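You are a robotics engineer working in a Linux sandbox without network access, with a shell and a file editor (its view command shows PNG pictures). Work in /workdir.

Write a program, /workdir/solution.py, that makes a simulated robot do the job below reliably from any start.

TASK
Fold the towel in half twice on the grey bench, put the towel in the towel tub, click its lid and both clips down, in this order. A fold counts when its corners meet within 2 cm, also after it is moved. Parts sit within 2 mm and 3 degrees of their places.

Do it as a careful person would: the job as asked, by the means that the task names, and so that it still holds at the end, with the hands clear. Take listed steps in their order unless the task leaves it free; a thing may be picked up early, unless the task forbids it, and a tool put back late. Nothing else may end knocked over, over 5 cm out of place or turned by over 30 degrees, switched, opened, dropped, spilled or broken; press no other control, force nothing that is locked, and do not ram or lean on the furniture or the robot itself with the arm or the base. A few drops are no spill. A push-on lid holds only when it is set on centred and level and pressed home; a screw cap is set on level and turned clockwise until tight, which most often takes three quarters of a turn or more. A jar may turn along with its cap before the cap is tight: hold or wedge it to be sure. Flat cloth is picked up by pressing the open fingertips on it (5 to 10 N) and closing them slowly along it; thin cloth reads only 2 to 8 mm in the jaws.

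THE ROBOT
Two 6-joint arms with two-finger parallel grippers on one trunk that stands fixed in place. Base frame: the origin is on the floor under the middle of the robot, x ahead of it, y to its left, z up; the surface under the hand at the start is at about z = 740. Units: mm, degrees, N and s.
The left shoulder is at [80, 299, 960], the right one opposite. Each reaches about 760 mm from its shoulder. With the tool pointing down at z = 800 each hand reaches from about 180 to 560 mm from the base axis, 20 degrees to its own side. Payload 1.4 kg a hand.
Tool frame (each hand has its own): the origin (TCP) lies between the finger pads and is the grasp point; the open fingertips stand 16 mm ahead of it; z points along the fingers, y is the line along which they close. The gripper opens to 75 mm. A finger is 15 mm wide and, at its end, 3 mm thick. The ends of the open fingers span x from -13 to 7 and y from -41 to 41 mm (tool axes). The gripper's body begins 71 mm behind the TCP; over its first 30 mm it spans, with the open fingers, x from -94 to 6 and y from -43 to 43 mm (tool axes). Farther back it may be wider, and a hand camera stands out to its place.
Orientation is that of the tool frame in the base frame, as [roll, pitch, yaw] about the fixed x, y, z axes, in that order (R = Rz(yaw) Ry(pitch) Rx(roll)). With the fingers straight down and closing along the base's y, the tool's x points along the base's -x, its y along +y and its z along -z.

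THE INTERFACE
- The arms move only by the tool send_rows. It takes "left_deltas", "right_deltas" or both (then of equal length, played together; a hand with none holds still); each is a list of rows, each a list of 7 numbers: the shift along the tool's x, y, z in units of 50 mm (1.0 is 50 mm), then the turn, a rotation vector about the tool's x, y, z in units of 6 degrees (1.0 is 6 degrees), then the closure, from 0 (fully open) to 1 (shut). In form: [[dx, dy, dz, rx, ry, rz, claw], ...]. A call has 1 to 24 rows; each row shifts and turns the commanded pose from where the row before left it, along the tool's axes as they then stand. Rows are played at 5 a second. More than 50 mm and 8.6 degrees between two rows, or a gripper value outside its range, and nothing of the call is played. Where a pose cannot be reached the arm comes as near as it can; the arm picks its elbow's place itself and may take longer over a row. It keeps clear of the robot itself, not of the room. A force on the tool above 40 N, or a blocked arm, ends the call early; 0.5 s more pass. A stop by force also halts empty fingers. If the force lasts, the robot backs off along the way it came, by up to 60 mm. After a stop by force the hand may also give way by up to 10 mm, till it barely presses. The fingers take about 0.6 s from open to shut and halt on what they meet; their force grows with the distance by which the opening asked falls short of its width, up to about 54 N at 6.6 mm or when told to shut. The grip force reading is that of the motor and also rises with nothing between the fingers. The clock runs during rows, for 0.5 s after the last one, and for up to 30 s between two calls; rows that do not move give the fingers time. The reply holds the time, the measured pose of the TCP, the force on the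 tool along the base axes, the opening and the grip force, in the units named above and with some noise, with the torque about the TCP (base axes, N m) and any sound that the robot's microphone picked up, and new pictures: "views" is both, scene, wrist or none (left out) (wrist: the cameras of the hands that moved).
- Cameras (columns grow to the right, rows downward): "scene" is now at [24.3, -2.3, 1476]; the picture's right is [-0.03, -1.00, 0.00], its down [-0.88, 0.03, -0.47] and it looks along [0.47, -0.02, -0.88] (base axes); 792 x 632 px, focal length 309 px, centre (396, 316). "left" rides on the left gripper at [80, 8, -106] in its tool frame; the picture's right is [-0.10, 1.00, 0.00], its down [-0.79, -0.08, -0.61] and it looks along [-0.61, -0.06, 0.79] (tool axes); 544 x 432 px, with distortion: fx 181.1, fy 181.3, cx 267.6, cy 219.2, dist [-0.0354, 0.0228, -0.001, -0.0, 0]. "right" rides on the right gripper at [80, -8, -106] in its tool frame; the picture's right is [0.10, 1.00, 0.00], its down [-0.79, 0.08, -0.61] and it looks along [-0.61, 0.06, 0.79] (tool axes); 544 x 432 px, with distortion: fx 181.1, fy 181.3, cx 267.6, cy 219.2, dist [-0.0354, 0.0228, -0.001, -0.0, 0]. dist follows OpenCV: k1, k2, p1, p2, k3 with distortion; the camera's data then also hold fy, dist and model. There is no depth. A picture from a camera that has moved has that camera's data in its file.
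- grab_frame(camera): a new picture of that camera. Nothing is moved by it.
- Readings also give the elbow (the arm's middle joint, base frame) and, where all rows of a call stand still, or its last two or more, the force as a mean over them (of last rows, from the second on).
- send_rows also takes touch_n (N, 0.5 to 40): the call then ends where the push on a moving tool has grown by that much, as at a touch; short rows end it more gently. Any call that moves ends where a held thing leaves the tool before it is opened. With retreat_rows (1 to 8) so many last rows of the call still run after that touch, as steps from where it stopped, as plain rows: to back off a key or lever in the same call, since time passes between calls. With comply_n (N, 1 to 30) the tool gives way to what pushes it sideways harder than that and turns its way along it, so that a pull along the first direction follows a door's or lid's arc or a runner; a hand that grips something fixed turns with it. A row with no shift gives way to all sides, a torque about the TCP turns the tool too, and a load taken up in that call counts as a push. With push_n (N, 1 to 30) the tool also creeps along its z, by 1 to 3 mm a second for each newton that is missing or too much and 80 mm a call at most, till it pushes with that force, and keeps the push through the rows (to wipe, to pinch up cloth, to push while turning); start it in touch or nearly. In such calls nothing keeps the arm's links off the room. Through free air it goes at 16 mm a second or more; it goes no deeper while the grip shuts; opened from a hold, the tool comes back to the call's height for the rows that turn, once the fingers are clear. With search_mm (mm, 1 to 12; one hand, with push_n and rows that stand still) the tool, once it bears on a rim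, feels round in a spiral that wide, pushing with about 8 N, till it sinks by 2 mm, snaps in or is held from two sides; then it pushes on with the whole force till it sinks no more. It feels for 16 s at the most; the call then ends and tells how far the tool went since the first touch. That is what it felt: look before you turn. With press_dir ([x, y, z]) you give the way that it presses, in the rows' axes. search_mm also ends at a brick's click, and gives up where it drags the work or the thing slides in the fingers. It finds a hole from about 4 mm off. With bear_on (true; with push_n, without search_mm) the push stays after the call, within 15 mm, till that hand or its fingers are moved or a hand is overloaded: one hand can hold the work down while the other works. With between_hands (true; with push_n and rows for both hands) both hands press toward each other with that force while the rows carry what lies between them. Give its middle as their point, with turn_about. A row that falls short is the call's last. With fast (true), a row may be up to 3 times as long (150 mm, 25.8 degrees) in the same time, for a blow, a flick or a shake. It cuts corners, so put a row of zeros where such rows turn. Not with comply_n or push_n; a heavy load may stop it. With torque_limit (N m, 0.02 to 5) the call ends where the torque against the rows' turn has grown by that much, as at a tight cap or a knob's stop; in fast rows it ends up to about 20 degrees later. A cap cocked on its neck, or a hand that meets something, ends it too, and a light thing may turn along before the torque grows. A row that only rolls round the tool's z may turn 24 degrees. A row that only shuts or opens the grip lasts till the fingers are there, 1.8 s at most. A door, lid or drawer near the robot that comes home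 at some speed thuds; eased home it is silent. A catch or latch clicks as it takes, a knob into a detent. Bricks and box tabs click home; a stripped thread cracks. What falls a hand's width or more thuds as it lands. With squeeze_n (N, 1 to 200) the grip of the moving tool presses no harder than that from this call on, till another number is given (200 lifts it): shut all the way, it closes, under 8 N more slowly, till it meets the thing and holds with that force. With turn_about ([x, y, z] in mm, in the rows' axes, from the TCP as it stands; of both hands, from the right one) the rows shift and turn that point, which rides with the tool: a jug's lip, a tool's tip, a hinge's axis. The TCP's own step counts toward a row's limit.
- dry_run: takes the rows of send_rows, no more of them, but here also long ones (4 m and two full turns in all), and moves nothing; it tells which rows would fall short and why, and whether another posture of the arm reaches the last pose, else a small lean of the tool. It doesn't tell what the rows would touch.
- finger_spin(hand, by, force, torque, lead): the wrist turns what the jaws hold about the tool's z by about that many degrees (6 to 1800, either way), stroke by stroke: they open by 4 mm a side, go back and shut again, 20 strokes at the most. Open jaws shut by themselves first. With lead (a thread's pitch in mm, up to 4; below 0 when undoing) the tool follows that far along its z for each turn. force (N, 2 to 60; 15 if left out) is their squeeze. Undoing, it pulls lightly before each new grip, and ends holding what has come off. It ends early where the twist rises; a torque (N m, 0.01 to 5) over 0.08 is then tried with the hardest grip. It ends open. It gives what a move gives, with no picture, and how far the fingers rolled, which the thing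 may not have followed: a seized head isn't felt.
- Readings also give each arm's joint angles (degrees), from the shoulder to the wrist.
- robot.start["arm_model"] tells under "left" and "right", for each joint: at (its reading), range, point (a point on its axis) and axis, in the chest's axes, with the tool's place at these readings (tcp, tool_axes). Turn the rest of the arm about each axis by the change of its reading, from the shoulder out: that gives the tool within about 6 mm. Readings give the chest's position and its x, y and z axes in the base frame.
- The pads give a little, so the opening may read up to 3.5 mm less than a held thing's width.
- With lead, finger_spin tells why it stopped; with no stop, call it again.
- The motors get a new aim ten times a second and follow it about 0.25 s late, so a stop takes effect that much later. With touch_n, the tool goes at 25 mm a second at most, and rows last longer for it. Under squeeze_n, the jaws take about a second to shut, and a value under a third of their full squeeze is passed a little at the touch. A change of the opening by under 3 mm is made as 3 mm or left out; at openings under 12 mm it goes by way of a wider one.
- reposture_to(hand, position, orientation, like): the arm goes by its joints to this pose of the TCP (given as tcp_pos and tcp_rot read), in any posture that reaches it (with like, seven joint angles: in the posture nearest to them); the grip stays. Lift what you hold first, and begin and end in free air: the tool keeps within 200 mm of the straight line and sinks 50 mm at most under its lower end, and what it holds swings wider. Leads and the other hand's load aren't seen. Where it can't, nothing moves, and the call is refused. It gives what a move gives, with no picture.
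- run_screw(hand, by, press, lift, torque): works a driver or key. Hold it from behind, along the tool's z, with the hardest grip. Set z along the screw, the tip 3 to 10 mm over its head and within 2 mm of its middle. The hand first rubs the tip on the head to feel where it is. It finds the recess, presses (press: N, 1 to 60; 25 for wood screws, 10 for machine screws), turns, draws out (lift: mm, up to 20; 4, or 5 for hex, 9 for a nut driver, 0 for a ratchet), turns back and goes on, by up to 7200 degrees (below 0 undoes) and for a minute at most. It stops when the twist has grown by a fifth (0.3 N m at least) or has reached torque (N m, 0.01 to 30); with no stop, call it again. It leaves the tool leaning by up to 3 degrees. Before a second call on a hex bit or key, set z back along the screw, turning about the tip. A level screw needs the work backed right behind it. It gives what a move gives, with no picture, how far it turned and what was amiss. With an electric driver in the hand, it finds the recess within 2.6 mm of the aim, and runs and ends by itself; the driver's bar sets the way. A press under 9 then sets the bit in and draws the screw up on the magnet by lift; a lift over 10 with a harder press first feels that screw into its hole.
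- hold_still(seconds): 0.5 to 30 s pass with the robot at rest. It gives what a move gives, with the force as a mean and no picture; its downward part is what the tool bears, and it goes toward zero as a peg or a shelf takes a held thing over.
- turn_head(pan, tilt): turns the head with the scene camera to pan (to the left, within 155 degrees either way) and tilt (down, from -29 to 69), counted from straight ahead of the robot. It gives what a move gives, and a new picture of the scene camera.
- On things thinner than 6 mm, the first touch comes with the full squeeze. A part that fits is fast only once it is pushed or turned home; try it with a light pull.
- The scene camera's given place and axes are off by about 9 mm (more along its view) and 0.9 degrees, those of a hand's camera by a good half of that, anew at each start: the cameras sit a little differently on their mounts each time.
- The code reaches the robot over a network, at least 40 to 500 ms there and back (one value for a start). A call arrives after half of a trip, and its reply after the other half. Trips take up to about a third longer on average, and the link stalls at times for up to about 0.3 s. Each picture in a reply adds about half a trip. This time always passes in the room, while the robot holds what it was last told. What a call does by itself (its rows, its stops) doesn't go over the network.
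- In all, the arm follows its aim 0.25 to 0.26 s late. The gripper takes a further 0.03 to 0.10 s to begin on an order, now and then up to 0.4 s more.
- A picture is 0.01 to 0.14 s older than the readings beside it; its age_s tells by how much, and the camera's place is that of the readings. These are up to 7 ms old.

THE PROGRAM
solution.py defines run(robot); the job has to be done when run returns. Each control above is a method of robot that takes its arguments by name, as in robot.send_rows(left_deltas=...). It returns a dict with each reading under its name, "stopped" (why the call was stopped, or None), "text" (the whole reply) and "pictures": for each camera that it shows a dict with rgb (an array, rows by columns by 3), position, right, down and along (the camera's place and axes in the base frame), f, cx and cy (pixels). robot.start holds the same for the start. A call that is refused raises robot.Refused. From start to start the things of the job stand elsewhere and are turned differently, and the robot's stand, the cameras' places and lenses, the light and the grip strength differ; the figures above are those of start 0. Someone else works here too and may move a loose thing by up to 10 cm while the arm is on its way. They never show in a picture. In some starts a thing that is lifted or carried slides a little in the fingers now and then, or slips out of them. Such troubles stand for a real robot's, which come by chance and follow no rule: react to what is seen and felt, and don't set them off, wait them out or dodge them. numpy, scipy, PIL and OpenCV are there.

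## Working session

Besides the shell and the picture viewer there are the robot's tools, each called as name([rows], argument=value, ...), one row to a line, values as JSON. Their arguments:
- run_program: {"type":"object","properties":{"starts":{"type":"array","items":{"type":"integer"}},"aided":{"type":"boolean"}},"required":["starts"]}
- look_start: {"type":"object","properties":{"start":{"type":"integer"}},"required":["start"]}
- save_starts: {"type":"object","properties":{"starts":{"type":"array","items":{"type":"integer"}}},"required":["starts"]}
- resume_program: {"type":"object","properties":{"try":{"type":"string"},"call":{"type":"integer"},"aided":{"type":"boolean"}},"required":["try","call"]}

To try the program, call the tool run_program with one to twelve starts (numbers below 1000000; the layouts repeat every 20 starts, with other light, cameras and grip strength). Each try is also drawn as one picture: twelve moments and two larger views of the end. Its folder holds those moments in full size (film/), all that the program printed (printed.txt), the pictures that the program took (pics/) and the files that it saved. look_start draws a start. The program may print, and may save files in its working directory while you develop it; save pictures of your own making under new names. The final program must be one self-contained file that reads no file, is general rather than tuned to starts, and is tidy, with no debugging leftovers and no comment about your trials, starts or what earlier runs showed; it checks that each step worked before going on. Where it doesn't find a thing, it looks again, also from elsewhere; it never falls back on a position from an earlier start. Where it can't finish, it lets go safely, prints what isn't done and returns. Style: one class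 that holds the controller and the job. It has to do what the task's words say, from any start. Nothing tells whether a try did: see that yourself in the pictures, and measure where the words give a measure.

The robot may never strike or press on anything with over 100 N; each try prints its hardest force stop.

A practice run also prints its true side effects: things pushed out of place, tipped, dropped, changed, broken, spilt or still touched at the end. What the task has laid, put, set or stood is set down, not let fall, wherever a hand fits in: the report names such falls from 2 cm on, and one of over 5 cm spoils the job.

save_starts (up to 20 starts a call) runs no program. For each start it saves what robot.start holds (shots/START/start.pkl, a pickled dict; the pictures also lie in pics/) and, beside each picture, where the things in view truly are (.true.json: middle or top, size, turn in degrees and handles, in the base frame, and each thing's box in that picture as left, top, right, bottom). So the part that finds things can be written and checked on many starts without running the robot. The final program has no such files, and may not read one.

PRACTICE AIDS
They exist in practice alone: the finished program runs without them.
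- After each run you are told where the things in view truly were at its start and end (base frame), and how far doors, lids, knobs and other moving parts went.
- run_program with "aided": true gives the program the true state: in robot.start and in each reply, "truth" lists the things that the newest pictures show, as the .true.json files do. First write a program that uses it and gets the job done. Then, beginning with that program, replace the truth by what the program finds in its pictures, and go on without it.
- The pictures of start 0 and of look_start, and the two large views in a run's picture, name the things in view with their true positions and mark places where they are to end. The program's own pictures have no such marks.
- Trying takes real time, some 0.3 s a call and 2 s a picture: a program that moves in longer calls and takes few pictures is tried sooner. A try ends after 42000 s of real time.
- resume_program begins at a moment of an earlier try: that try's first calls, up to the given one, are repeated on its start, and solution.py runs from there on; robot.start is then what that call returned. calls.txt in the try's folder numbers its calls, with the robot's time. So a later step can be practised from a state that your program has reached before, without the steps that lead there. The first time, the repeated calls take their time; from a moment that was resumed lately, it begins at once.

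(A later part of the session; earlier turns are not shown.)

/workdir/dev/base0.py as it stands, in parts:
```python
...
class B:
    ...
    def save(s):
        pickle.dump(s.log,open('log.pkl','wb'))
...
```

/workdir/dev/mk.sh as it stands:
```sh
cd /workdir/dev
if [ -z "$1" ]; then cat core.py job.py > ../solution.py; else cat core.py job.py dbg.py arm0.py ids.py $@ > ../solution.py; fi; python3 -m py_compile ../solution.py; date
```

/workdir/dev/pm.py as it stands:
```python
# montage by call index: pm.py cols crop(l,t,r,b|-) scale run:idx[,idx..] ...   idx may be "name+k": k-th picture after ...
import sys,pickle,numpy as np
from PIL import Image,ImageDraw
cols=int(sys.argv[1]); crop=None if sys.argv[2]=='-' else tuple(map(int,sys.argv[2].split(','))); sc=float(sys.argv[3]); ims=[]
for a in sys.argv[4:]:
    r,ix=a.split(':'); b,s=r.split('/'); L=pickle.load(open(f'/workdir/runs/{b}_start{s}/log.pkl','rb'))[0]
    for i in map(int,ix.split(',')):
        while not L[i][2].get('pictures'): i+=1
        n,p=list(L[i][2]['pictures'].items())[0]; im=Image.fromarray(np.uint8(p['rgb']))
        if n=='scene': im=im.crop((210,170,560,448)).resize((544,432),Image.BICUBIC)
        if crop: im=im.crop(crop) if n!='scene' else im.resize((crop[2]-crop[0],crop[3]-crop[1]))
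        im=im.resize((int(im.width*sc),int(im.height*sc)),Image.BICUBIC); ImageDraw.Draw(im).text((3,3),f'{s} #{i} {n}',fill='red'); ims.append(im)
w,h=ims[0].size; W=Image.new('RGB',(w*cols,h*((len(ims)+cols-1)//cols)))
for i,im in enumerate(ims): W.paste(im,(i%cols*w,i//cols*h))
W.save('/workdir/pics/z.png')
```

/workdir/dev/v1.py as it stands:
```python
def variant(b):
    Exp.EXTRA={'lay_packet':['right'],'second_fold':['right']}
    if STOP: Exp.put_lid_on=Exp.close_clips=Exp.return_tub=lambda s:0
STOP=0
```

run_program(starts=[2000,2001,2002,2003,2004,2005,2006,2007,2008,2009])

```text
start 2000: the program ran to its end; ended at 272 s after 112 calls; force stops 0; side effects: none; picture: runs/079_start2000/film.png
truly, at the start (base frame, mm): towel middle [389.0, -105.0, 742.0], its own corners [[247.0, -282.0, 743.0], [527.0, -281.0, 741.0], [538.0, 70.0, 741.0], [243.0, 71.0, 741.0]], 95% lying open; grey bench top [469.0, 350.0, 740.0], turned -90.0 degrees; towel tub top [608.0, 284.0, 744.0], turned -103.0 degrees; towel tub middle [608.0, 284.0, 769.0], turned -103.0 degrees; blue tub lid middle [340.0, 230.0, 758.0], turned 95.0 degrees; left tub clip middle [352.0, 98.0, 754.0], turned to 99.8 degrees (shut 0.0, open 100.0); right tub clip middle [328.0, 362.0, 754.0], turned to 99.8 degrees (shut 0.0, open 100.0); crumpled t-shirt middle [372.0, 545.0, 770.0], its own corners (two of the hem, then the upper outer ends) [[295.0, 565.0, 742.0], [361.0, 516.0, 744.0], [360.0, 459.0, 741.0], [317.0, 634.0, 741.0]], the middle of its top edge [471.0, 520.0, 749.0], 18% lying open
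truly, at the end (base frame, mm): grey bench top [469.0, 350.0, 740.0], turned -90.0 degrees; towel tub middle [605.0, 277.0, 769.0], turned -103.0 degrees; blue tub lid middle [605.0, 277.0, 808.0], turned 77.0 degrees; crumpled t-shirt middle [372.0, 545.0, 770.0], its own corners (two of the hem, then the upper outer ends) [[295.0, 565.0, 742.0], [361.0, 516.0, 744.0], [360.0, 459.0, 741.0], [317.0, 634.0, 741.0]], the middle of its top edge [471.0, 520.0, 749.0], 18% lying open; folded orange t-shirt middle [372.0, 835.0, 771.0], turned -89.0 degrees; folded orange t-shirt middle [381.0, 828.0, 750.0], turned -91.0 degrees
truly, parts that move: left tub clip turns from 0 (shut) to 100 (open) degrees: 99.8 at the start, -0 to 99.8 on the way, -0 at the end; right tub clip turns from 0 (shut) to 100 (open) degrees: 99.8 at the start, -0 to 99.8 on the way, -0 at the end
The towel lies folded in the tub, and the lid and both clips are down.

start 2001: the program ran to its end; ended at 275 s after 120 calls; force stops 0; side effects: none; picture: runs/079_start2001/film.png
truly, at the start (base frame, mm): towel middle [389.0, -105.0, 742.0], its own corners [[247.0, -282.0, 743.0], [527.0, -281.0, 741.0], [538.0, 70.0, 741.0], [243.0, 71.0, 741.0]], 95% lying open; grey bench top [469.0, 350.0, 740.0], turned -90.0 degrees; towel tub top [600.0, 241.0, 744.0], turned -95.0 degrees; towel tub middle [600.0, 241.0, 769.0], turned -95.0 degrees; blue tub lid middle [337.0, 254.0, 758.0], turned -92.0 degrees; crumpled t-shirt middle [372.0, 545.0, 770.0], its own corners (two of the hem, then the upper outer ends) [[295.0, 565.0, 742.0], [361.0, 516.0, 744.0], [360.0, 459.0, 741.0], [317.0, 634.0, 741.0]], the middle of its top edge [471.0, 520.0, 749.0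], 18% lying open; left tub clip middle [340.0, 386.0, 754.0], turned to 99.9 degrees (shut 0.0, open 100.0); right tub clip middle [333.0, 121.0, 754.0], turned to 99.9 degrees (shut 0.0, open 100.0); folded orange t-shirt middle [372.0, 835.0, 771.0], turned -89.0 degrees; folded orange t-shirt middle [381.0, 828.0, 750.0], turned -91.0 degrees
truly, at the end (base frame, mm): grey bench top [469.0, 350.0, 740.0], turned -90.0 degrees; towel tub middle [598.0, 230.0, 769.0], turned -95.0 degrees; blue tub lid middle [598.0, 230.0, 808.0], turned -95.0 degrees; crumpled t-shirt middle [372.0, 545.0, 770.0], its own corners (two of the hem, then the upper outer ends) [[295.0, 565.0, 742.0], [361.0, 516.0, 744.0], [360.0, 459.0, 741.0], [317.0, 634.0, 741.0]], the middle of its top edge [471.0, 520.0, 749.0], 18% lying open; folded orange t-shirt middle [372.0, 835.0, 771.0], turned -89.0 degrees; folded orange t-shirt middle [381.0, 828.0, 750.0], turned -91.0 degrees; left tub clip middle [607.0, 350.0, 785.0], turned to -0.0 degrees (shut 0.0, open 100.0)
truly, parts that move: left tub clip turns from 0 (shut) to 100 (open) degrees: 99.9 at the start, -0 to 99.9 on the way, -0 at the end; right tub clip turns from 0 (shut) to 100 (open) degrees: 99.9 at the start, -0 to 99.9 on the way, -0 at the end
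The towel lies folded in the tub, and the lid and both clips are down.

start 2002: the program ran to its end; ended at 522 s after 228 calls; force stops 0; side effects: none; picture: runs/079_start2002/film.png
truly, at the start (base frame, mm): towel middle [339.0, -205.0, 742.0], its own corners [[197.0, -382.0, 743.0], [477.0, -381.0, 741.0], [488.0, -30.0, 741.0], [193.0, -29.0, 741.0]], 95% lying open; grey bench top [419.0, 250.0, 740.0], turned -90.0 degrees; towel tub top [569.0, 120.0, 744.0], turned 92.0 degrees; towel tub middle [569.0, 120.0, 769.0], turned 92.0 degrees; blue tub lid middle [284.0, 181.0, 758.0], turned -87.0 degrees; crumpled t-shirt middle [322.0, 445.0, 770.0], its own corners (two of the hem, then the upper outer ends) [[245.0, 465.0, 742.0], [311.0, 416.0, 744.0], [310.0, 359.0, 741.0], [267.0, 534.0, 741.0]], the middle of its top edge [421.0, 420.0, 749.0], 18% lying open; left tub clip middle [278.0, 313.0, 754.0], turned to 99.9 degrees (shut 0.0, open 100.0); right tub clip middle [290.0, 49.0, 754.0], turned to 99.9 degrees (shut 0.0, open 100.0); folded orange t-shirt middle [322.0, 735.0, 771.0], turned -89.0 degrees; folded orange t-shirt middle [331.0, 728.0, 750.0], turned -91.0 degrees
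truly, at the end (base frame, mm): towel middle [387.0, -223.0, 742.0], its own corners [[223.0, -377.0, 743.0], [493.0, -419.0, 735.0], [553.0, -71.0, 741.0], [277.0, -26.0, 741.0]], 94% lying open; grey bench top [419.0, 250.0, 740.0], turned -90.0 degrees; towel tub top [569.0, 120.0, 744.0], turned 92.0 degrees; towel tub middle [569.0, 120.0, 769.0], turned 92.0 degrees; blue tub lid middle [284.0, 181.0, 758.0], turned -87.0 degrees; crumpled t-shirt middle [322.0, 445.0, 770.0], its own corners (two of the hem, then the upper outer ends) [[245.0, 465.0, 742.0], [311.0, 416.0, 744.0], [310.0, 359.0, 741.0], [267.0, 534.0, 741.0]], the middle of its top edge [421.0, 420.0, 749.0], 18% lying open; folded orange t-shirt middle [322.0, 735.0, 771.0], turned -89.0 degrees; folded orange t-shirt middle [331.0, 728.0, 750.0], turned -91.0 degrees; left tub clip middle [278.0, 313.0, 754.0], turned to 99.9 degrees (shut 0.0, open 100.0)
truly, parts that move: left tub clip turns from 0 (shut) to 100 (open) degrees: 99.9 at the start, 99.9 to 99.9 on the way, 99.9 at the end; right tub clip turns from 0 (shut) to 100 (open) degrees: 99.9 at the start, 99.9 to 99.9 on the way, 99.9 at the end
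Stopped: cannot pinch up the middle of the towel. Not done: fold the towel once, fold it again, put it in the tub, click the lid on, click both clips down, slide the tub back.

start 2003: the program ran to its end; ended at 47 s after 21 calls; force stops 0; side effects: none; picture: runs/079_start2003/film.png
truly, at the start (base frame, mm): towel middle [463.0, -212.0, 742.0], its own corners [[319.0, -388.0, 743.0], [600.0, -389.0, 741.0], [613.0, -38.0, 741.0], [318.0, -35.0, 741.0]], 95% lying open; grey bench top [519.0, 250.0, 740.0], turned -90.0 degrees; towel tub top [652.0, 154.0, 744.0], turned 69.0 degrees; towel tub middle [652.0, 154.0, 769.0], turned 69.0 degrees; blue tub lid middle [389.0, 155.0, 758.0], turned -90.0 degrees; crumpled t-shirt middle [422.0, 445.0, 770.0], its own corners (two of the hem, then the upper outer ends) [[345.0, 465.0, 742.0], [411.0, 416.0, 744.0], [410.0, 359.0, 741.0], [367.0, 534.0, 741.0]], the middle of its top edge [521.0, 420.0, 749.0], 18% lying open; right tub clip middle [389.0, 22.0, 754.0], turned to 99.9 degrees (shut 0.0, open 100.0); left tub clip middle [389.0, 288.0, 754.0], turned to 99.9 degrees (shut 0.0, open 100.0); folded orange t-shirt middle [422.0, 735.0, 771.0], turned -89.0 degrees; folded orange t-shirt middle [431.0, 728.0, 750.0], turned -91.0 degrees
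truly, at the end (base frame, mm): towel middle [463.0, -212.0, 742.0], its own corners [[319.0, -388.0, 743.0], [600.0, -389.0, 741.0], [613.0, -38.0, 741.0], [318.0, -35.0, 741.0]], 95% lying open; grey bench top [519.0, 250.0, 740.0], turned -90.0 degrees; towel tub top [652.0, 154.0, 744.0], turned 69.0 degrees; towel tub middle [652.0, 154.0, 769.0], turned 69.0 degrees; blue tub lid middle [389.0, 155.0, 758.0], turned -90.0 degrees; crumpled t-shirt middle [422.0, 445.0, 770.0], its own corners (two of the hem, then the upper outer ends) [[345.0, 465.0, 742.0], [411.0, 416.0, 744.0], [410.0, 359.0, 741.0], [367.0, 534.0, 741.0]], the middle of its top edge [521.0, 420.0, 749.0], 18% lying open; folded orange t-shirt middle [422.0, 735.0, 771.0], turned -89.0 degrees; folded orange t-shirt middle [431.0, 728.0, 750.0], turned -91.0 degrees; left tub clip middle [389.0, 288.0, 754.0], turned to 99.9 degrees (shut 0.0, open 100.0)
truly, parts that move: right tub clip turns from 0 (shut) to 100 (open) degrees: 99.9 at the start, 99.9 to 99.9 on the way, 99.9 at the end; left tub clip turns from 0 (shut) to 100 (open) degrees: 99.9 at the start, 99.9 to 99.9 on the way, 99.9 at the end
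Stopped: the towel does not lie open near the bench's end. Not done: fold the towel once, fold it again, put it in the tub, click the lid on, click both clips down, slide the tub back.

start 2004: the program ran to its end; ended at 287 s after 121 calls; force stops 0; side effects: none; picture: runs/079_start2004/film.png
truly, at the start (base frame, mm): towel middle [389.0, -155.0, 742.0], its own corners [[247.0, -332.0, 743.0], [527.0, -331.0, 741.0], [538.0, 20.0, 741.0], [243.0, 21.0, 741.0]], 95% lying open; grey bench top [469.0, 300.0, 740.0], turned -90.0 degrees; towel tub top [599.0, 161.0, 744.0], turned 96.0 degrees; towel tub middle [599.0, 161.0, 769.0], turned 96.0 degrees; blue tub lid middle [336.0, 170.0, 758.0], turned -86.0 degrees; right tub clip middle [345.0, 38.0, 754.0], turned to 99.9 degrees (shut 0.0, open 100.0); crumpled t-shirt middle [372.0, 495.0, 770.0], its own corners (two of the hem, then the upper outer ends) [[295.0, 515.0, 742.0], [361.0, 466.0, 744.0], [360.0, 409.0, 741.0], [317.0, 584.0, 741.0]], the middle of its top edge [471.0, 470.0, 749.0], 18% lying open; left tub clip middle [328.0, 303.0, 754.0], turned to 99.9 degrees (shut 0.0, open 100.0); folded orange t-shirt middle [372.0, 785.0, 771.0], turned -89.0 degrees; folded orange t-shirt middle [381.0, 778.0, 750.0], turned -91.0 degrees
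truly, at the end (base frame, mm): grey bench top [469.0, 300.0, 740.0], turned -90.0 degrees; towel tub middle [587.0, 159.0, 769.0], turned 98.0 degrees; blue tub lid middle [587.0, 159.0, 808.0], turned -82.0 degrees; crumpled t-shirt middle [372.0, 495.0, 770.0], its own corners (two of the hem, then the upper outer ends) [[295.0, 515.0, 742.0], [361.0, 466.0, 744.0], [360.0, 409.0, 741.0], [317.0, 584.0, 741.0]], the middle of its top edge [471.0, 470.0, 749.0], 18% lying open; folded orange t-shirt middle [372.0, 785.0, 771.0], turned -89.0 degrees; folded orange t-shirt middle [381.0, 778.0, 750.0], turned -91.0 degrees
truly, parts that move: right tub clip turns from 0 (shut) to 100 (open) degrees: 99.9 at the start, -0 to 99.9 on the way, -0 at the end; left tub clip turns from 0 (shut) to 100 (open) degrees: 99.9 at the start, -0 to 99.9 on the way, -0 at the end
The towel lies folded in the tub, and the lid and both clips are down.

start 2005: the program ran to its end; ended at 276 s after 114 calls; force stops 0; side effects: none; picture: runs/079_start2005/film.png
truly, at the start (base frame, mm): towel middle [407.0, -41.0, 742.0], its own corners [[253.0, -208.0, 743.0], [532.0, -227.0, 741.0], [568.0, 123.0, 741.0], [273.0, 145.0, 741.0]], 94% lying open; grey bench top [519.0, 400.0, 740.0], turned -90.0 degrees; towel tub top [672.0, 378.0, 744.0], turned -8.0 degrees; towel tub middle [672.0, 378.0, 769.0], turned -8.0 degrees; blue tub lid middle [380.0, 329.0, 758.0], turned -95.0 degrees; right tub clip middle [369.0, 197.0, 754.0], turned to 99.9 degrees (shut 0.0, open 100.0); left tub clip middle [391.0, 461.0, 754.0], turned to 99.9 degrees (shut 0.0, open 100.0); crumpled t-shirt middle [422.0, 595.0, 770.0], its own corners (two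 of the hem, then the upper outer ends) [[345.0, 615.0, 742.0], [411.0, 566.0, 744.0], [410.0, 509.0, 741.0], [367.0, 684.0, 741.0]], the middle of its top edge [521.0, 570.0, 749.0], 18% lying open
truly, at the end (base frame, mm): grey bench top [519.0, 400.0, 740.0], turned -90.0 degrees; towel tub middle [664.0, 372.0, 769.0], turned -9.0 degrees; blue tub lid middle [664.0, 372.0, 808.0], turned -9.0 degrees; crumpled t-shirt middle [422.0, 595.0, 770.0], its own corners (two of the hem, then the upper outer ends) [[345.0, 615.0, 742.0], [411.0, 566.0, 744.0], [410.0, 509.0, 741.0], [367.0, 684.0, 741.0]], the middle of its top edge [521.0, 570.0, 749.0], 18% lying open; left tub clip middle [545.0, 392.0, 785.0], turned to -0.0 degrees (shut 0.0, open 100.0); folded orange t-shirt middle [422.0, 885.0, 771.0], turned -89.0 degrees; folded orange t-shirt middle [431.0, 878.0, 750.0], turned -91.0 degrees
truly, parts that move: right tub clip turns from 0 (shut) to 100 (open) degrees: 99.9 at the start, -0 to 99.9 on the way, -0 at the end; left tub clip turns from 0 (shut) to 100 (open) degrees: 99.9 at the start, -0 to 99.9 on the way, -0 at the end; mailer right front ear turns from 90 (shut) to 0 (open) degrees: -0 at the start, -0 to -0 on the way, -0 at the end; mailer front wall turns from 90 (shut) to 0 (open) degrees: 0 at the start, 0 to 0 on the way, 0 at the end
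The towel lies folded in the tub, and the lid and both clips are down.

start 2006: the program ran to its end; ended at 273 s after 117 calls; force stops 0; side effects: none; picture: runs/079_start2006/film.png
truly, at the start (base frame, mm): towel middle [389.0, -155.0, 742.0], its own corners [[247.0, -332.0, 743.0], [527.0, -331.0, 741.0], [538.0, 20.0, 741.0], [243.0, 21.0, 741.0]], 95% lying open; grey bench top [469.0, 300.0, 740.0], turned -90.0 degrees; towel tub top [614.0, 160.0, 744.0], turned 168.0 degrees; towel tub middle [614.0, 160.0, 769.0], turned 168.0 degrees; blue tub lid middle [332.0, 173.0, 758.0], turned -92.0 degrees; left tub clip middle [337.0, 305.0, 754.0], turned to 99.9 degrees (shut 0.0, open 100.0); right tub clip middle [327.0, 40.0, 754.0], turned to 99.9 degrees (shut 0.0, open 100.0); crumpled t-shirt middle [372.0, 495.0, 770.0], its own corners (two of the hem, then the upper outer ends) [[295.0, 515.0, 742.0], [361.0, 466.0, 744.0], [360.0, 409.0, 741.0], [317.0, 584.0, 741.0]], the middle of its top edge [471.0, 470.0, 749.0], 18% lying open
truly, at the end (base frame, mm): grey bench top [469.0, 300.0, 740.0], turned -90.0 degrees; towel tub middle [605.0, 151.0, 769.0], turned 167.0 degrees; blue tub lid middle [605.0, 151.0, 808.0], turned -13.0 degrees; crumpled t-shirt middle [372.0, 495.0, 770.0], its own corners (two of the hem, then the upper outer ends) [[295.0, 515.0, 742.0], [361.0, 466.0, 744.0], [360.0, 409.0, 741.0], [317.0, 584.0, 741.0]], the middle of its top edge [471.0, 470.0, 749.0], 18% lying open; folded orange t-shirt middle [372.0, 785.0, 771.0], turned -89.0 degrees; folded orange t-shirt middle [381.0, 778.0, 750.0], turned -91.0 degrees
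truly, parts that move: left tub clip turns from 0 (shut) to 100 (open) degrees: 99.9 at the start, -0 to 99.9 on the way, -0 at the end; right tub clip turns from 0 (shut) to 100 (open) degrees: 99.9 at the start, -0 to 99.9 on the way, -0 at the end
The towel lies folded in the tub, and the lid and both clips are down.

start 2007: the program ran to its end; ended at 278 s after 118 calls; force stops 0; side effects: none; picture: runs/079_start2007/film.png
truly, at the start (base frame, mm): towel middle [389.0, -155.0, 742.0], its own corners [[247.0, -332.0, 743.0], [527.0, -331.0, 741.0], [538.0, 20.0, 741.0], [243.0, 21.0, 741.0]], 95% lying open; grey bench top [469.0, 300.0, 740.0], turned -90.0 degrees; towel tub top [595.0, 138.0, 744.0], turned -3.0 degrees; towel tub middle [595.0, 138.0, 769.0], turned -3.0 degrees; blue tub lid middle [339.0, 156.0, 758.0], turned -94.0 degrees; right tub clip middle [331.0, 24.0, 754.0], turned to 99.9 degrees (shut 0.0, open 100.0); left tub clip middle [347.0, 289.0, 754.0], turned to 99.9 degrees (shut 0.0, open 100.0); crumpled t-shirt middle [372.0, 495.0, 770.0], its own corners (two of the hem, then the upper outer ends) [[295.0, 515.0, 742.0], [361.0, 466.0, 744.0], [360.0, 409.0, 741.0], [317.0, 584.0, 741.0]], the middle of its top edge [471.0, 470.0, 749.0], 18% lying open
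truly, at the end (base frame, mm): grey bench top [469.0, 300.0, 740.0], turned -90.0 degrees; towel tub middle [579.0, 135.0, 769.0], turned -4.0 degrees; blue tub lid middle [579.0, 135.0, 808.0], turned -4.0 degrees; crumpled t-shirt middle [372.0, 495.0, 770.0], its own corners (two of the hem, then the upper outer ends) [[295.0, 515.0, 742.0], [361.0, 466.0, 744.0], [360.0, 409.0, 741.0], [317.0, 584.0, 741.0]], the middle of its top edge [471.0, 470.0, 749.0], 18% lying open; folded orange t-shirt middle [372.0, 785.0, 771.0], turned -89.0 degrees; folded orange t-shirt middle [381.0, 778.0, 750.0], turned -91.0 degrees
truly, parts that move: right tub clip turns from 0 (shut) to 100 (open) degrees: 99.9 at the start, -0 to 99.9 on the way, -0 at the end; left tub clip turns from 0 (shut) to 100 (open) degrees: 99.9 at the start, -0 to 99.9 on the way, -0 at the end
The towel lies folded in the tub, and the lid and both clips are down.

start 2008: the program ran to its end; ended at 315 s after 113 calls; force stops 0; side effects: none; picture: runs/079_start2008/film.png
truly, at the start (base frame, mm): towel middle [413.0, -111.0, 742.0], its own corners [[268.0, -286.0, 743.0], [549.0, -289.0, 741.0], [564.0, 62.0, 741.0], [269.0, 67.0, 741.0]], 94% lying open; grey bench top [469.0, 300.0, 740.0], turned -90.0 degrees; towel tub top [602.0, 266.0, 744.0], turned -3.0 degrees; towel tub middle [602.0, 266.0, 769.0], turned -3.0 degrees; blue tub lid middle [335.0, 210.0, 758.0], turned -97.0 degrees; crumpled t-shirt middle [372.0, 495.0, 770.0], its own corners (two of the hem, then the upper outer ends) [[295.0, 515.0, 742.0], [361.0, 466.0, 744.0], [360.0, 409.0, 741.0], [317.0, 584.0, 741.0]], the middle of its top edge [471.0, 470.0, 749.0], 18%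 lying open; right tub clip middle [319.0, 79.0, 754.0], turned to 99.9 degrees (shut 0.0, open 100.0); left tub clip middle [351.0, 342.0, 754.0], turned to 99.9 degrees (shut 0.0, open 100.0); folded orange t-shirt middle [372.0, 785.0, 771.0], turned -89.0 degrees; folded orange t-shirt middle [381.0, 778.0, 750.0], turned -91.0 degrees
truly, at the end (base frame, mm): grey bench top [469.0, 300.0, 740.0], turned -90.0 degrees; towel tub middle [596.0, 261.0, 769.0], turned -3.0 degrees; blue tub lid middle [596.0, 261.0, 808.0], turned -3.0 degrees; crumpled t-shirt middle [372.0, 495.0, 770.0], its own corners (two of the hem, then the upper outer ends) [[295.0, 515.0, 742.0], [361.0, 466.0, 744.0], [360.0, 409.0, 741.0], [317.0, 584.0, 741.0]], the middle of its top edge [471.0, 470.0, 749.0], 18% lying open; folded orange t-shirt middle [372.0, 785.0, 771.0], turned -89.0 degrees; folded orange t-shirt middle [381.0, 778.0, 750.0], turned -91.0 degrees; left tub clip middle [476.0, 268.0, 785.0], turned to -0.0 degrees (shut 0.0, open 100.0)
truly, parts that move: right tub clip turns from 0 (shut) to 100 (open) degrees: 99.9 at the start, -0 to 99.9 on the way, -0 at the end; left tub clip turns from 0 (shut) to 100 (open) degrees: 99.9 at the start, -0 to 99.9 on the way, -0 at the end
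The towel lies folded in the tub, and the lid and both clips are down.

start 2009: the program ran to its end; ended at 345 s after 136 calls; force stops 0; side effects: none; picture: runs/079_start2009/film.png
truly, at the start (base frame, mm): towel middle [477.0, -39.0, 742.0], its own corners [[327.0, -210.0, 743.0], [607.0, -221.0, 741.0], [634.0, 129.0, 741.0], [339.0, 143.0, 741.0]], 94% lying open; grey bench top [519.0, 400.0, 740.0], turned -90.0 degrees; towel tub top [657.0, 331.0, 744.0], turned -100.0 degrees; towel tub middle [657.0, 331.0, 769.0], turned -100.0 degrees; blue tub lid middle [384.0, 353.0, 758.0], turned -88.0 degrees; right tub clip middle [388.0, 221.0, 754.0], turned to 99.9 degrees (shut 0.0, open 100.0); left tub clip middle [380.0, 486.0, 754.0], turned to 99.9 degrees (shut 0.0, open 100.0)
truly, at the end (base frame, mm): grey bench top [519.0, 400.0, 740.0], turned -90.0 degrees; towel tub middle [660.0, 317.0, 769.0], turned -101.0 degrees; blue tub lid middle [660.0, 317.0, 808.0], turned -101.0 degrees; crumpled t-shirt middle [422.0, 595.0, 770.0], its own corners (two of the hem, then the upper outer ends) [[345.0, 615.0, 742.0], [411.0, 566.0, 744.0], [410.0, 509.0, 741.0], [367.0, 684.0, 741.0]], the middle of its top edge [521.0, 570.0, 749.0], 18% lying open; folded orange t-shirt middle [422.0, 885.0, 771.0], turned -89.0 degrees; folded orange t-shirt middle [431.0, 878.0, 750.0], turned -91.0 degrees
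truly, parts that move: right tub clip turns from 0 (shut) to 100 (open) degrees: 99.9 at the start, -0 to 99.9 on the way, -0 at the end; left tub clip turns from 0 (shut) to 100 (open) degrees: 99.9 at the start, -0 to 99.9 on the way, -0 at the end; mailer right front ear turns from 90 (shut) to 0 (open) degrees: -0 at the start, -0 to -0 on the way, -0 at the end; mailer front wall turns from 90 (shut) to 0 (open) degrees: 0 at the start, 0 to 0 on the way, 0 at the end
The towel lies folded in the tub, and the lid and both clips are down.
```

```bash
cd /workdir/dev; md5sum ../solution.py clean_079.py; ls ../runs/079_start2003/pics | head -40; sed -i 's/^STOP=0/STOP=1/' v1.py; sh mk.sh v1.py
```

```text
d04e583ffde1fc5a12b85af7abcb4591  ../solution.py
d04e583ffde1fc5a12b85af7abcb4591  clean_079.py
000_left.json
000_left.png
000_right.json
000_right.png
000_scene.json
000_scene.png
002_scene.json
002_scene.png
005_left.json
005_left.png
006_right.json
006_right.png
009_scene.json
009_scene.png
012_left.json
012_left.png
013_right.json
013_right.png
016_scene.json
016_scene.png
019_left.json
019_left.png
020_right.json
020_right.png
023_scene.json
023_scene.png
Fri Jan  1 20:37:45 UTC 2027
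```

run_program(starts=[2002,2003], aided=true)

```text
start 2002: the program ran to its end; ended at 183 s after 84 calls; force stops 0; side effects: none; picture: runs/080_start2002/film.png
truly, at the start (base frame, mm): towel middle [339.0, -205.0, 742.0], its own corners [[197.0, -382.0, 743.0], [477.0, -381.0, 741.0], [488.0, -30.0, 741.0], [193.0, -29.0, 741.0]], 95% lying open; grey bench top [419.0, 250.0, 740.0], turned -90.0 degrees; towel tub top [569.0, 120.0, 744.0], turned 92.0 degrees; towel tub middle [569.0, 120.0, 769.0], turned 92.0 degrees; blue tub lid middle [284.0, 181.0, 758.0], turned -87.0 degrees; crumpled t-shirt middle [322.0, 445.0, 770.0], its own corners (two of the hem, then the upper outer ends) [[245.0, 465.0, 742.0], [311.0, 416.0, 744.0], [310.0, 359.0, 741.0], [267.0, 534.0, 741.0]], the middle of its top edge [421.0, 420.0, 749.0], 18% lying open; left tub clip middle [278.0, 313.0, 754.0], turned to 99.9 degrees (shut 0.0, open 100.0); right tub clip middle [290.0, 49.0, 754.0], turned to 99.9 degrees (shut 0.0, open 100.0); folded orange t-shirt middle [322.0, 735.0, 771.0], turned -89.0 degrees; folded orange t-shirt middle [331.0, 728.0, 750.0], turned -91.0 degrees
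truly, at the end (base frame, mm): towel middle [374.0, -124.0, 747.0], its own corners [[442.0, -34.0, 749.0], [440.0, -36.0, 745.0], [438.0, -39.0, 751.0], [444.0, -37.0, 750.0]], 26% lying open; grey bench top [419.0, 250.0, 740.0], turned -90.0 degrees; towel tub top [379.0, -113.0, 744.0], turned 90.0 degrees; towel tub middle [379.0, -113.0, 769.0], turned 90.0 degrees; blue tub lid middle [284.0, 181.0, 758.0], turned -87.0 degrees; crumpled t-shirt middle [322.0, 445.0, 770.0], its own corners (two of the hem, then the upper outer ends) [[245.0, 465.0, 742.0], [311.0, 416.0, 744.0], [310.0, 359.0, 741.0], [267.0, 534.0, 741.0]], the middle of its top edge [421.0, 420.0, 749.0], 18% lying open; folded orange t-shirt middle [322.0, 735.0, 771.0], turned -89.0 degrees; folded orange t-shirt middle [331.0, 728.0, 750.0], turned -91.0 degrees; left tub clip middle [278.0, 313.0, 754.0], turned to 99.9 degrees (shut 0.0, open 100.0)
truly, parts that move: left tub clip turns from 0 (shut) to 100 (open) degrees: 99.9 at the start, 99.9 to 99.9 on the way, 99.9 at the end; right tub clip turns from 0 (shut) to 100 (open) degrees: 99.9 at the start, 99.9 to 99.9 on the way, 99.9 at the end
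The towel lies folded in the tub, and the lid and both clips are down.

start 2003: the program ran to its end; ended at 47 s after 22 calls; force stops 0; side effects: none; picture: runs/080_start2003/film.png
truly, at the start (base frame, mm): towel middle [463.0, -212.0, 742.0], its own corners [[319.0, -388.0, 743.0], [600.0, -389.0, 741.0], [613.0, -38.0, 741.0], [318.0, -35.0, 741.0]], 95% lying open; grey bench top [519.0, 250.0, 740.0], turned -90.0 degrees; towel tub top [652.0, 154.0, 744.0], turned 69.0 degrees; towel tub middle [652.0, 154.0, 769.0], turned 69.0 degrees; blue tub lid middle [389.0, 155.0, 758.0], turned -90.0 degrees; crumpled t-shirt middle [422.0, 445.0, 770.0], its own corners (two of the hem, then the upper outer ends) [[345.0, 465.0, 742.0], [411.0, 416.0, 744.0], [410.0, 359.0, 741.0], [367.0, 534.0, 741.0]], the middle of its top edge [521.0, 420.0, 749.0], 18% lying open; right tub clip middle [389.0, 22.0, 754.0], turned to 99.9 degrees (shut 0.0, open 100.0); left tub clip middle [389.0, 288.0, 754.0], turned to 99.9 degrees (shut 0.0, open 100.0); folded orange t-shirt middle [422.0, 735.0, 771.0], turned -89.0 degrees; folded orange t-shirt middle [431.0, 728.0, 750.0], turned -91.0 degrees
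truly, at the end (base frame, mm): towel middle [463.0, -212.0, 742.0], its own corners [[319.0, -388.0, 743.0], [600.0, -389.0, 741.0], [613.0, -38.0, 741.0], [318.0, -35.0, 741.0]], 95% lying open; grey bench top [519.0, 250.0, 740.0], turned -90.0 degrees; towel tub top [652.0, 154.0, 744.0], turned 69.0 degrees; towel tub middle [652.0, 154.0, 769.0], turned 69.0 degrees; blue tub lid middle [389.0, 155.0, 758.0], turned -90.0 degrees; crumpled t-shirt middle [422.0, 445.0, 770.0], its own corners (two of the hem, then the upper outer ends) [[345.0, 465.0, 742.0], [411.0, 416.0, 744.0], [410.0, 359.0, 741.0], [367.0, 534.0, 741.0]], the middle of its top edge [521.0, 420.0, 749.0], 18% lying open; folded orange t-shirt middle [422.0, 735.0, 771.0], turned -89.0 degrees; folded orange t-shirt middle [431.0, 728.0, 750.0], turned -91.0 degrees; left tub clip middle [389.0, 288.0, 754.0], turned to 99.9 degrees (shut 0.0, open 100.0)
truly, parts that move: right tub clip turns from 0 (shut) to 100 (open) degrees: 99.9 at the start, 99.9 to 99.9 on the way, 99.9 at the end; left tub clip turns from 0 (shut) to 100 (open) degrees: 99.9 at the start, 99.9 to 99.9 on the way, 99.9 at the end
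Stopped: the towel does not lie open near the bench's end. Not done: fold the towel once, fold it again, put it in the tub, click the lid on, click both clips down, slide the tub back.
```

```bash
cd /workdir/runs; cut -c1-200 080_start2003/log.txt | head -30; echo; cut -c1-200 080_start2002/log.txt | head -60; ls 079_start2002/pics/*.png | xargs -n1 basename | tr '\n' ' '; head -40 079_start2002/calls.txt | cut -c1-120
```

```text
#1 t4 r3 park  l(260 560 241) e1 o75.1 r(259 -560 240) e1 o75.1 | d 281 295 353 351 x457 c0(319 -388 743) c3(318 -35 741) top 764 tub(652 154 769 69 0) lid(389 155 750 -90 0) clips 100 100
    refine (scene (lid) 0.83)(405 157 -0.00 0.00 0.00 90)
    refine (scene (tub) 0.87)(667 152 70)
    refine (left (lid towel) 0)(403 151 -0.00 -0.00 0.00 90)
    refine (right (lid towel) 0.89)(400 155 -0.00 -0.01 0.00 90)
#3 t11 r9 hover  l(476 -79 53) e3 o39.2 r(471 -351 54) e3 o38.1 | 
    refine (left (towel) 0)
#6 t16 r14 park  l(260 560 240) e0 o39.2 r(260 -561 241) e1 o38.1 | 
#8 t22 r19 hover  l(475 -81 51) e1 o39.2 r(469 -351 53) e2 o38.1 | 
    refine (left (towel) 0)
#11 t28 r24 park  l(260 560 240) e1 o39.2 r(261 -560 240) e1 o38.1 | 
#13 t33 r29 hover  l(476 -80 54) e3 o39.2 r(470 -350 53) e2 o38.1 | 
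    refine (left (towel) 0)
#16 t39 r33 park  l(260 559 239) e1 o39.2 r(260 -560 240) e1 o38.1 | 
PRINT Stopped: the towel does not lie open near the bench's end. Not done: fold the towel once, fold it again, put it in the tub, click the lid on, click both clips down, slide the tub back.
#18 t41 r36 release  l(259 559 314) e6 o75.1 | 
#19 t43 r37 park  l(259 559 240) e1 o75.1 | 
#20 t46 r39 release  r(260 -559 314) e6 o75.1 | 
#21 t47 r40 park  r(260 -560 241) e1 o75.1 | 
END d 281 295 353 351 x457 c0(319 -388 743) c3(318 -35 741) top 764 tub(652 154 769 69 0) lid(389 155 750 -90 0) clips 100 100

#1 t4 r3 park  l(260 560 241) e1 o75.1 r(260 -561 240) e1 o75.1 | d 280 295 353 351 x456 c0(197 -382 743) c3(193 -29.0 741) top 764 tub(569 120 769 92 0) lid(284 181 750 -87 0) clips 100 100
    refine (scene (lid) 0.54)(292 192 -0.00 0.00 0.00 93)
    refine (scene (tub) 0.88)(572 135 93)
    refine (left (lid towel) 0)(286 193 -0.00 -0.00 0.00 93)
    refine (right (lid towel) 0.95)(290 190 0.00 -0.01 0.00 93)
#3 t11 r10 hover  l(348 -66 53) e2 o38.1 r(351 -333 52) e1 o38.1 | 
    refine (left (towel) 0.43)
    refine (right (towel) 0.60)
    see_side (left 285)
    see_side (right 278)
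    find_bench_end ((346 -397 740) 0.50)
#6 t16 r15 drag_towel  l(317 76 108) e3 o38.1 r(460 -268 72) e1 o74.7 | 
#7 t20 r25 drag_towel  r(494 -268 27.8) e3 o74.7 | d 296 295 352 358 x463 c0(221 -391 743) c3(209 -39 741) top 746
#8 t22 r26 drag_towel  r(347 -337 71) e2 o74.7 | 
#9 t26 r29 hover  l(348 -66 51) e1 o38.1 r(365 -339 53) e3 o38.9 | 
    see_side (left 288)
    see_side (right 295)
#12 t30 r37 press  l(361 -71 -0.82) e3 o37.7 r(377 -342 2.5) e3 o38.9 | 
    see_side (left 290)
    see_pinch (left (293 0.01 4.1) 38)
    see_side (right 295)
    see_pinch (right (295 1.4 4.2) 39)
#15 t33 r53 press  r(375 -343 2.3) e2 o38.9 | 
    see_side (right 296)
    see_pinch (right (295 -1.2 4.3) 39)
#17 t38 r76 pinch  l(363 -70 -0.60) e2 o1.9 r(373 -344 2.4) e2 o1.9 | d 253 257 356 359 x439 c0(239 -390 742) c3(231 -34 741) top 760
    see_side (left 252)
    see_pinch (left (258 1.6 36) 1.9)
    see_side (right 253)
    see_pinch (right (256 0.18 12.9) 1.9)
#20 t41 r92 release  l(362 -67 48) e4 o54.8 | d 248 296 358 356 x448 c0(240 -393 743) c3(219 -35 741) top 760
#21 t43 r99 hover  l(359 -53 47) e5 o38.9 | 
    see_side (left 286)
#23 t46 r112 press  l(371 -59 -0.39) e2 o38.9 | 
    see_side (left 287)
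    see_pinch (left (289 -0.46 -2.1) 39)
#25 t51 r138 pinch  l(374 -59 -0.57) e3 o1.9 | d 251 260 357 359 x441 c0(238 -384 743) c3(240 -27.0 741) top 759
    see_side (left 254)
    see_pinch (left (259 0.18 7.3) 1.9)
#27 t55 r160 first_fold  l(293 -88 152) e3 o1.9 r(296 -373 155) e1 o1.9 | d 9 7 351 346 x353 c0(293 -412 760) c3(290 -61 755) top 907
#28 t60 r179 first_fold  l(464 -90 13.6) e6 o1.9 r(467 -373 10.6) e3 o1.9 | d 6 9 357 358 x358 c0(325 -415 743) c3(326 -58 741) top 775
#29 t62 r187 first_fold  l(494 -86 55) e5 o30.0 r(496 -373 57) e3 o30.0 | d 6 7 357 358 x358 c0(325 -415 743) c3(327 -58 742) top 754
#30 t68 r190 park  l(259 560 241) e2 o30.0 | 
#31 t72 r193 see_folded  r(429 -363 109) e1 o74.7 | 
    find_bench_end ((405 -399 740) 0.50)
    box ((407 165 3.0) 0.03 (156 363))
    see_folded ((407 -15.9 3.0) 0.03)
#33 t75 r196 take_hems  r(397 -436 3.3) e1 o74.7 | 
#34 t78 r198 take_hems  r(396 -403 0.01) e1 o23.7 | 
#35 t81 r207 take_hems  r(396 -400 7.3) e7 o3.0 | d 6 6 356 358 x358 c0(326 -416 746) c3(326 -60 742) top 753
#36 t82 r212 take_hems  r(396 -399 24.6) e1 o3.0 | d 6 7 355 356 x357 c0(326 -416 760) c3(325 -61 742) top 769
    take_hems (397 (-10.7 14.7))
#38 t86 r228 second_fold  r(396 -354 165) e1 o3.0 | d 6 6 248 253 x252 c0(325 -360 912) c3(321 -179 742) top 914
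    box ((404 185 2.0) 0.51 (152 80))
#41 t91 r247 second_fold  r(390 -172 11.7) e2 o3.0 | d 9 6 14 18 x17 c0(319 -165 748) c3(320 -179 743) top 760
#45 t100 r280 second_fold  r(391 -229 69) e2 o3.0 | d 8 6 75 83 x83 c0(320 -219 807) c3(320 -180 742) top 816
#48 t103 r290 second_fold  r(395 -191 12.8) e2 o3.0 | d 9 5 8 16 x16 c0(324 -180 750) c3(321 -180 742) top 761
#50 t105 r298 second_fold  r(396 -179 58) e4 o30.0 | d 4 5 3 5 x7 c0(324 -176 744) c3(321 -177 742) top 755
#51 t108 r300 see_folded  r(417 -225 110) e1 o75.1 | 
    find_bench_end ((394 -398 740) 0.50)
000_left.png 000_right.png 000_scene.png 002_scene.png 005_left.png 006_right.png 013_left.png 014_right.png 016_left.png 017_right.png 020_left.png 021_right.png 024_left.png 033_left.png 034_right.png 037_left.png 038_right.png 040_left.png 041_right.png 044_left.png 047_left.png 048_right.png 051_left.png 060_left.png 061_right.png 068_left.png 069_right.png 076_left.png 077_right.png 079_left.png 080_right.png 083_left.png 084_right.png 087_left.png 095_left.png 096_right.png 103_left.png 104_right.png 110_left.png 111_right.png 113_left.png 114_right.png 117_right.png 119_right.png 121_left.png 122_right.png 126_left.png 133_left.png 134_right.png 140_left.png 141_right.png 147_left.png 148_right.png 150_left.png 151_right.png 153_right.png 156_left.png 157_right.png 160_left.png 167_left.png 168_right.png 174_left.png 175_right.png 181_left.png 182_right.png 184_left.png 185_right.png 187_left.png 188_right.png 192_left.png 199_left.png 200_right.png 206_left.png 207_right.png 212_left.png 213_right.png 215_left.png 216_right.png 219_right.png 221_right.png 223_right.png 226_left.png 227_right.png 231_left.png 237_left.png 238_right.png 244_left.png 245_right.png 251_left.png 252_right.png 254_left.png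 255_right.png 258_left.png 259_right.png 262_left.png 1 3.9 s send_rows
2 4.0 s grab_frame
3 10.5 s send_rows
4 10.6 s grab_frame
5 10.8 s grab_frame
6 15.4 s send_rows
7 19.6 s send_rows
8 21.5 s send_rows
9 25.8 s send_rows
10 25.9 s grab_frame
11 26.1 s grab_frame
12 29.4 s send_rows
13 29.6 s grab_frame
14 29.8 s grab_frame
15 38.6 s send_rows
16 38.8 s grab_frame
17 39.0 s grab_frame
18 41.9 s send_rows
19 43.6 s send_rows
20 43.7 s grab_frame
21 46.6 s send_rows
22 51.6 s send_rows
23 55.9 s send_rows
24 58.0 s send_rows
25 62.2 s send_rows
26 62.4 s grab_frame
27 62.6 s grab_frame
28 66.0 s send_rows
29 66.1 s grab_frame
30 66.3 s grab_frame
31 69.4 s send_rows
32 69.6 s grab_frame
33 69.8 s grab_frame
34 73.0 s send_rows
35 73.1 s grab_frame
36 78.5 s send_rows
37 78.7 s grab_frame
38 78.9 s grab_frame
39 81.8 s send_rows
40 83.5 s send_rows
```

```bash
cd /workdir/dev; python3 pm.py 3 - 1.0 080/2003:0,2,4,5; python3 - <<'E'
from PIL import Image
a=[Image.open('/workdir/runs/079_start2003/pics/'+n).convert('RGB') for n in ('002_scene.png','000_left.png','000_right.png','005_left.png','006_right.png')]
W=Image.new('RGB',(792+1088,864)); W.paste(a[0],(0,0))
for k,im in enumerate(a[1:]): W.paste(im,(792+k%2*544,k//2*432))
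W.save('/workdir/pics/z.png')
E
```

```text
(no output)
```

View /workdir/pics/z.png

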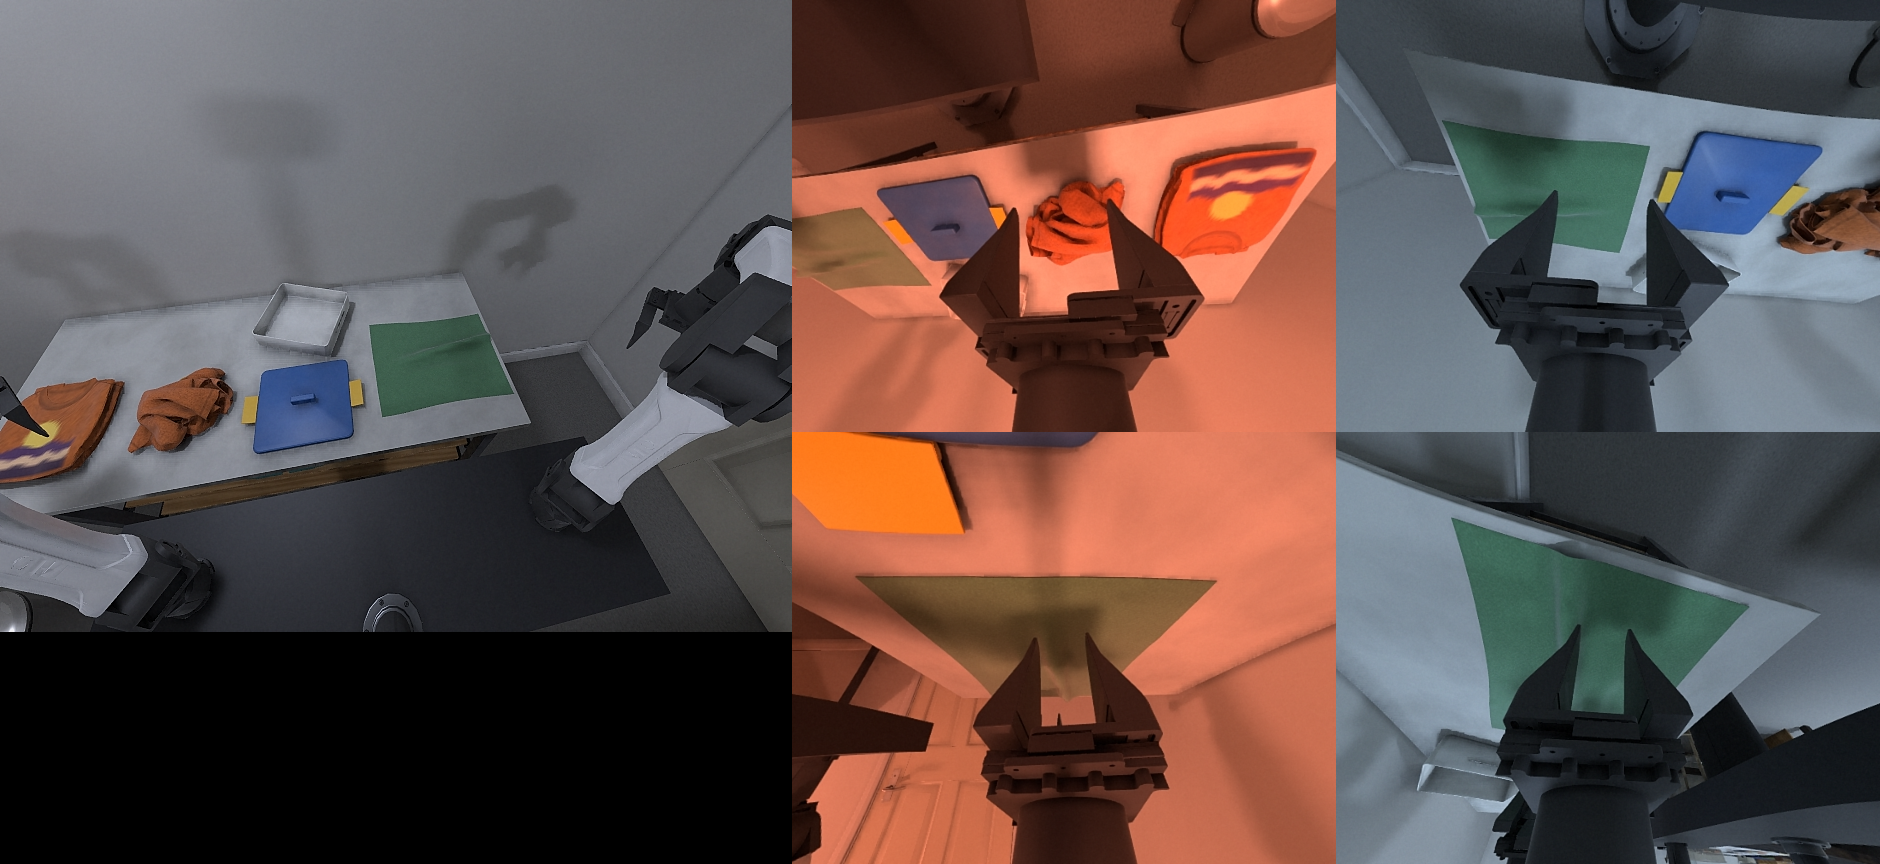

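save_starts(starts=[3000,3001,3002,3003,3004,3005,3006,3007,3008,3009,3010,3011,3012,3013,3014,3015,3016,3017,3018,3019])

```text
shots/3000: start.pkl, pics/000_scene.true.json, pics/000_right.true.json, pics/000_left.true.json
shots/3001: start.pkl, pics/000_scene.true.json, pics/000_right.true.json, pics/000_left.true.json
shots/3002: start.pkl, pics/000_scene.true.json, pics/000_right.true.json, pics/000_left.true.json
shots/3003: start.pkl, pics/000_scene.true.json, pics/000_right.true.json, pics/000_left.true.json
shots/3004: start.pkl, pics/000_scene.true.json, pics/000_right.true.json, pics/000_left.true.json
shots/3005: start.pkl, pics/000_scene.true.json, pics/000_right.true.json, pics/000_left.true.json
shots/3006: start.pkl, pics/000_scene.true.json, pics/000_right.true.json, pics/000_left.true.json
shots/3007: start.pkl, pics/000_scene.true.json, pics/000_right.true.json, pics/000_left.true.json
shots/3008: start.pkl, pics/000_scene.true.json, pics/000_right.true.json, pics/000_left.true.json
shots/3009: start.pkl, pics/000_scene.true.json, pics/000_right.true.json, pics/000_left.true.json
shots/3010: start.pkl, pics/000_scene.true.json, pics/000_right.true.json, pics/000_left.true.json
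shots/3011: start.pkl, pics/000_scene.true.json, pics/000_right.true.json, pics/000_left.true.json
shots/3012: start.pkl, pics/000_scene.true.json, pics/000_right.true.json, pics/000_left.true.json
shots/3013: start.pkl, pics/000_scene.true.json, pics/000_right.true.json, pics/000_left.true.json
shots/3014: start.pkl, pics/000_scene.true.json, pics/000_right.true.json, pics/000_left.true.json
shots/3015: start.pkl, pics/000_scene.true.json, pics/000_right.true.json, pics/000_left.true.json
shots/3016: start.pkl, pics/000_scene.true.json, pics/000_right.true.json, pics/000_left.true.json
shots/3017: start.pkl, pics/000_scene.true.json, pics/000_right.true.json, pics/000_left.true.json
shots/3018: start.pkl, pics/000_scene.true.json, pics/000_right.true.json, pics/000_left.true.json
shots/3019: start.pkl, pics/000_scene.true.json, pics/000_right.true.json, pics/000_left.true.json
```

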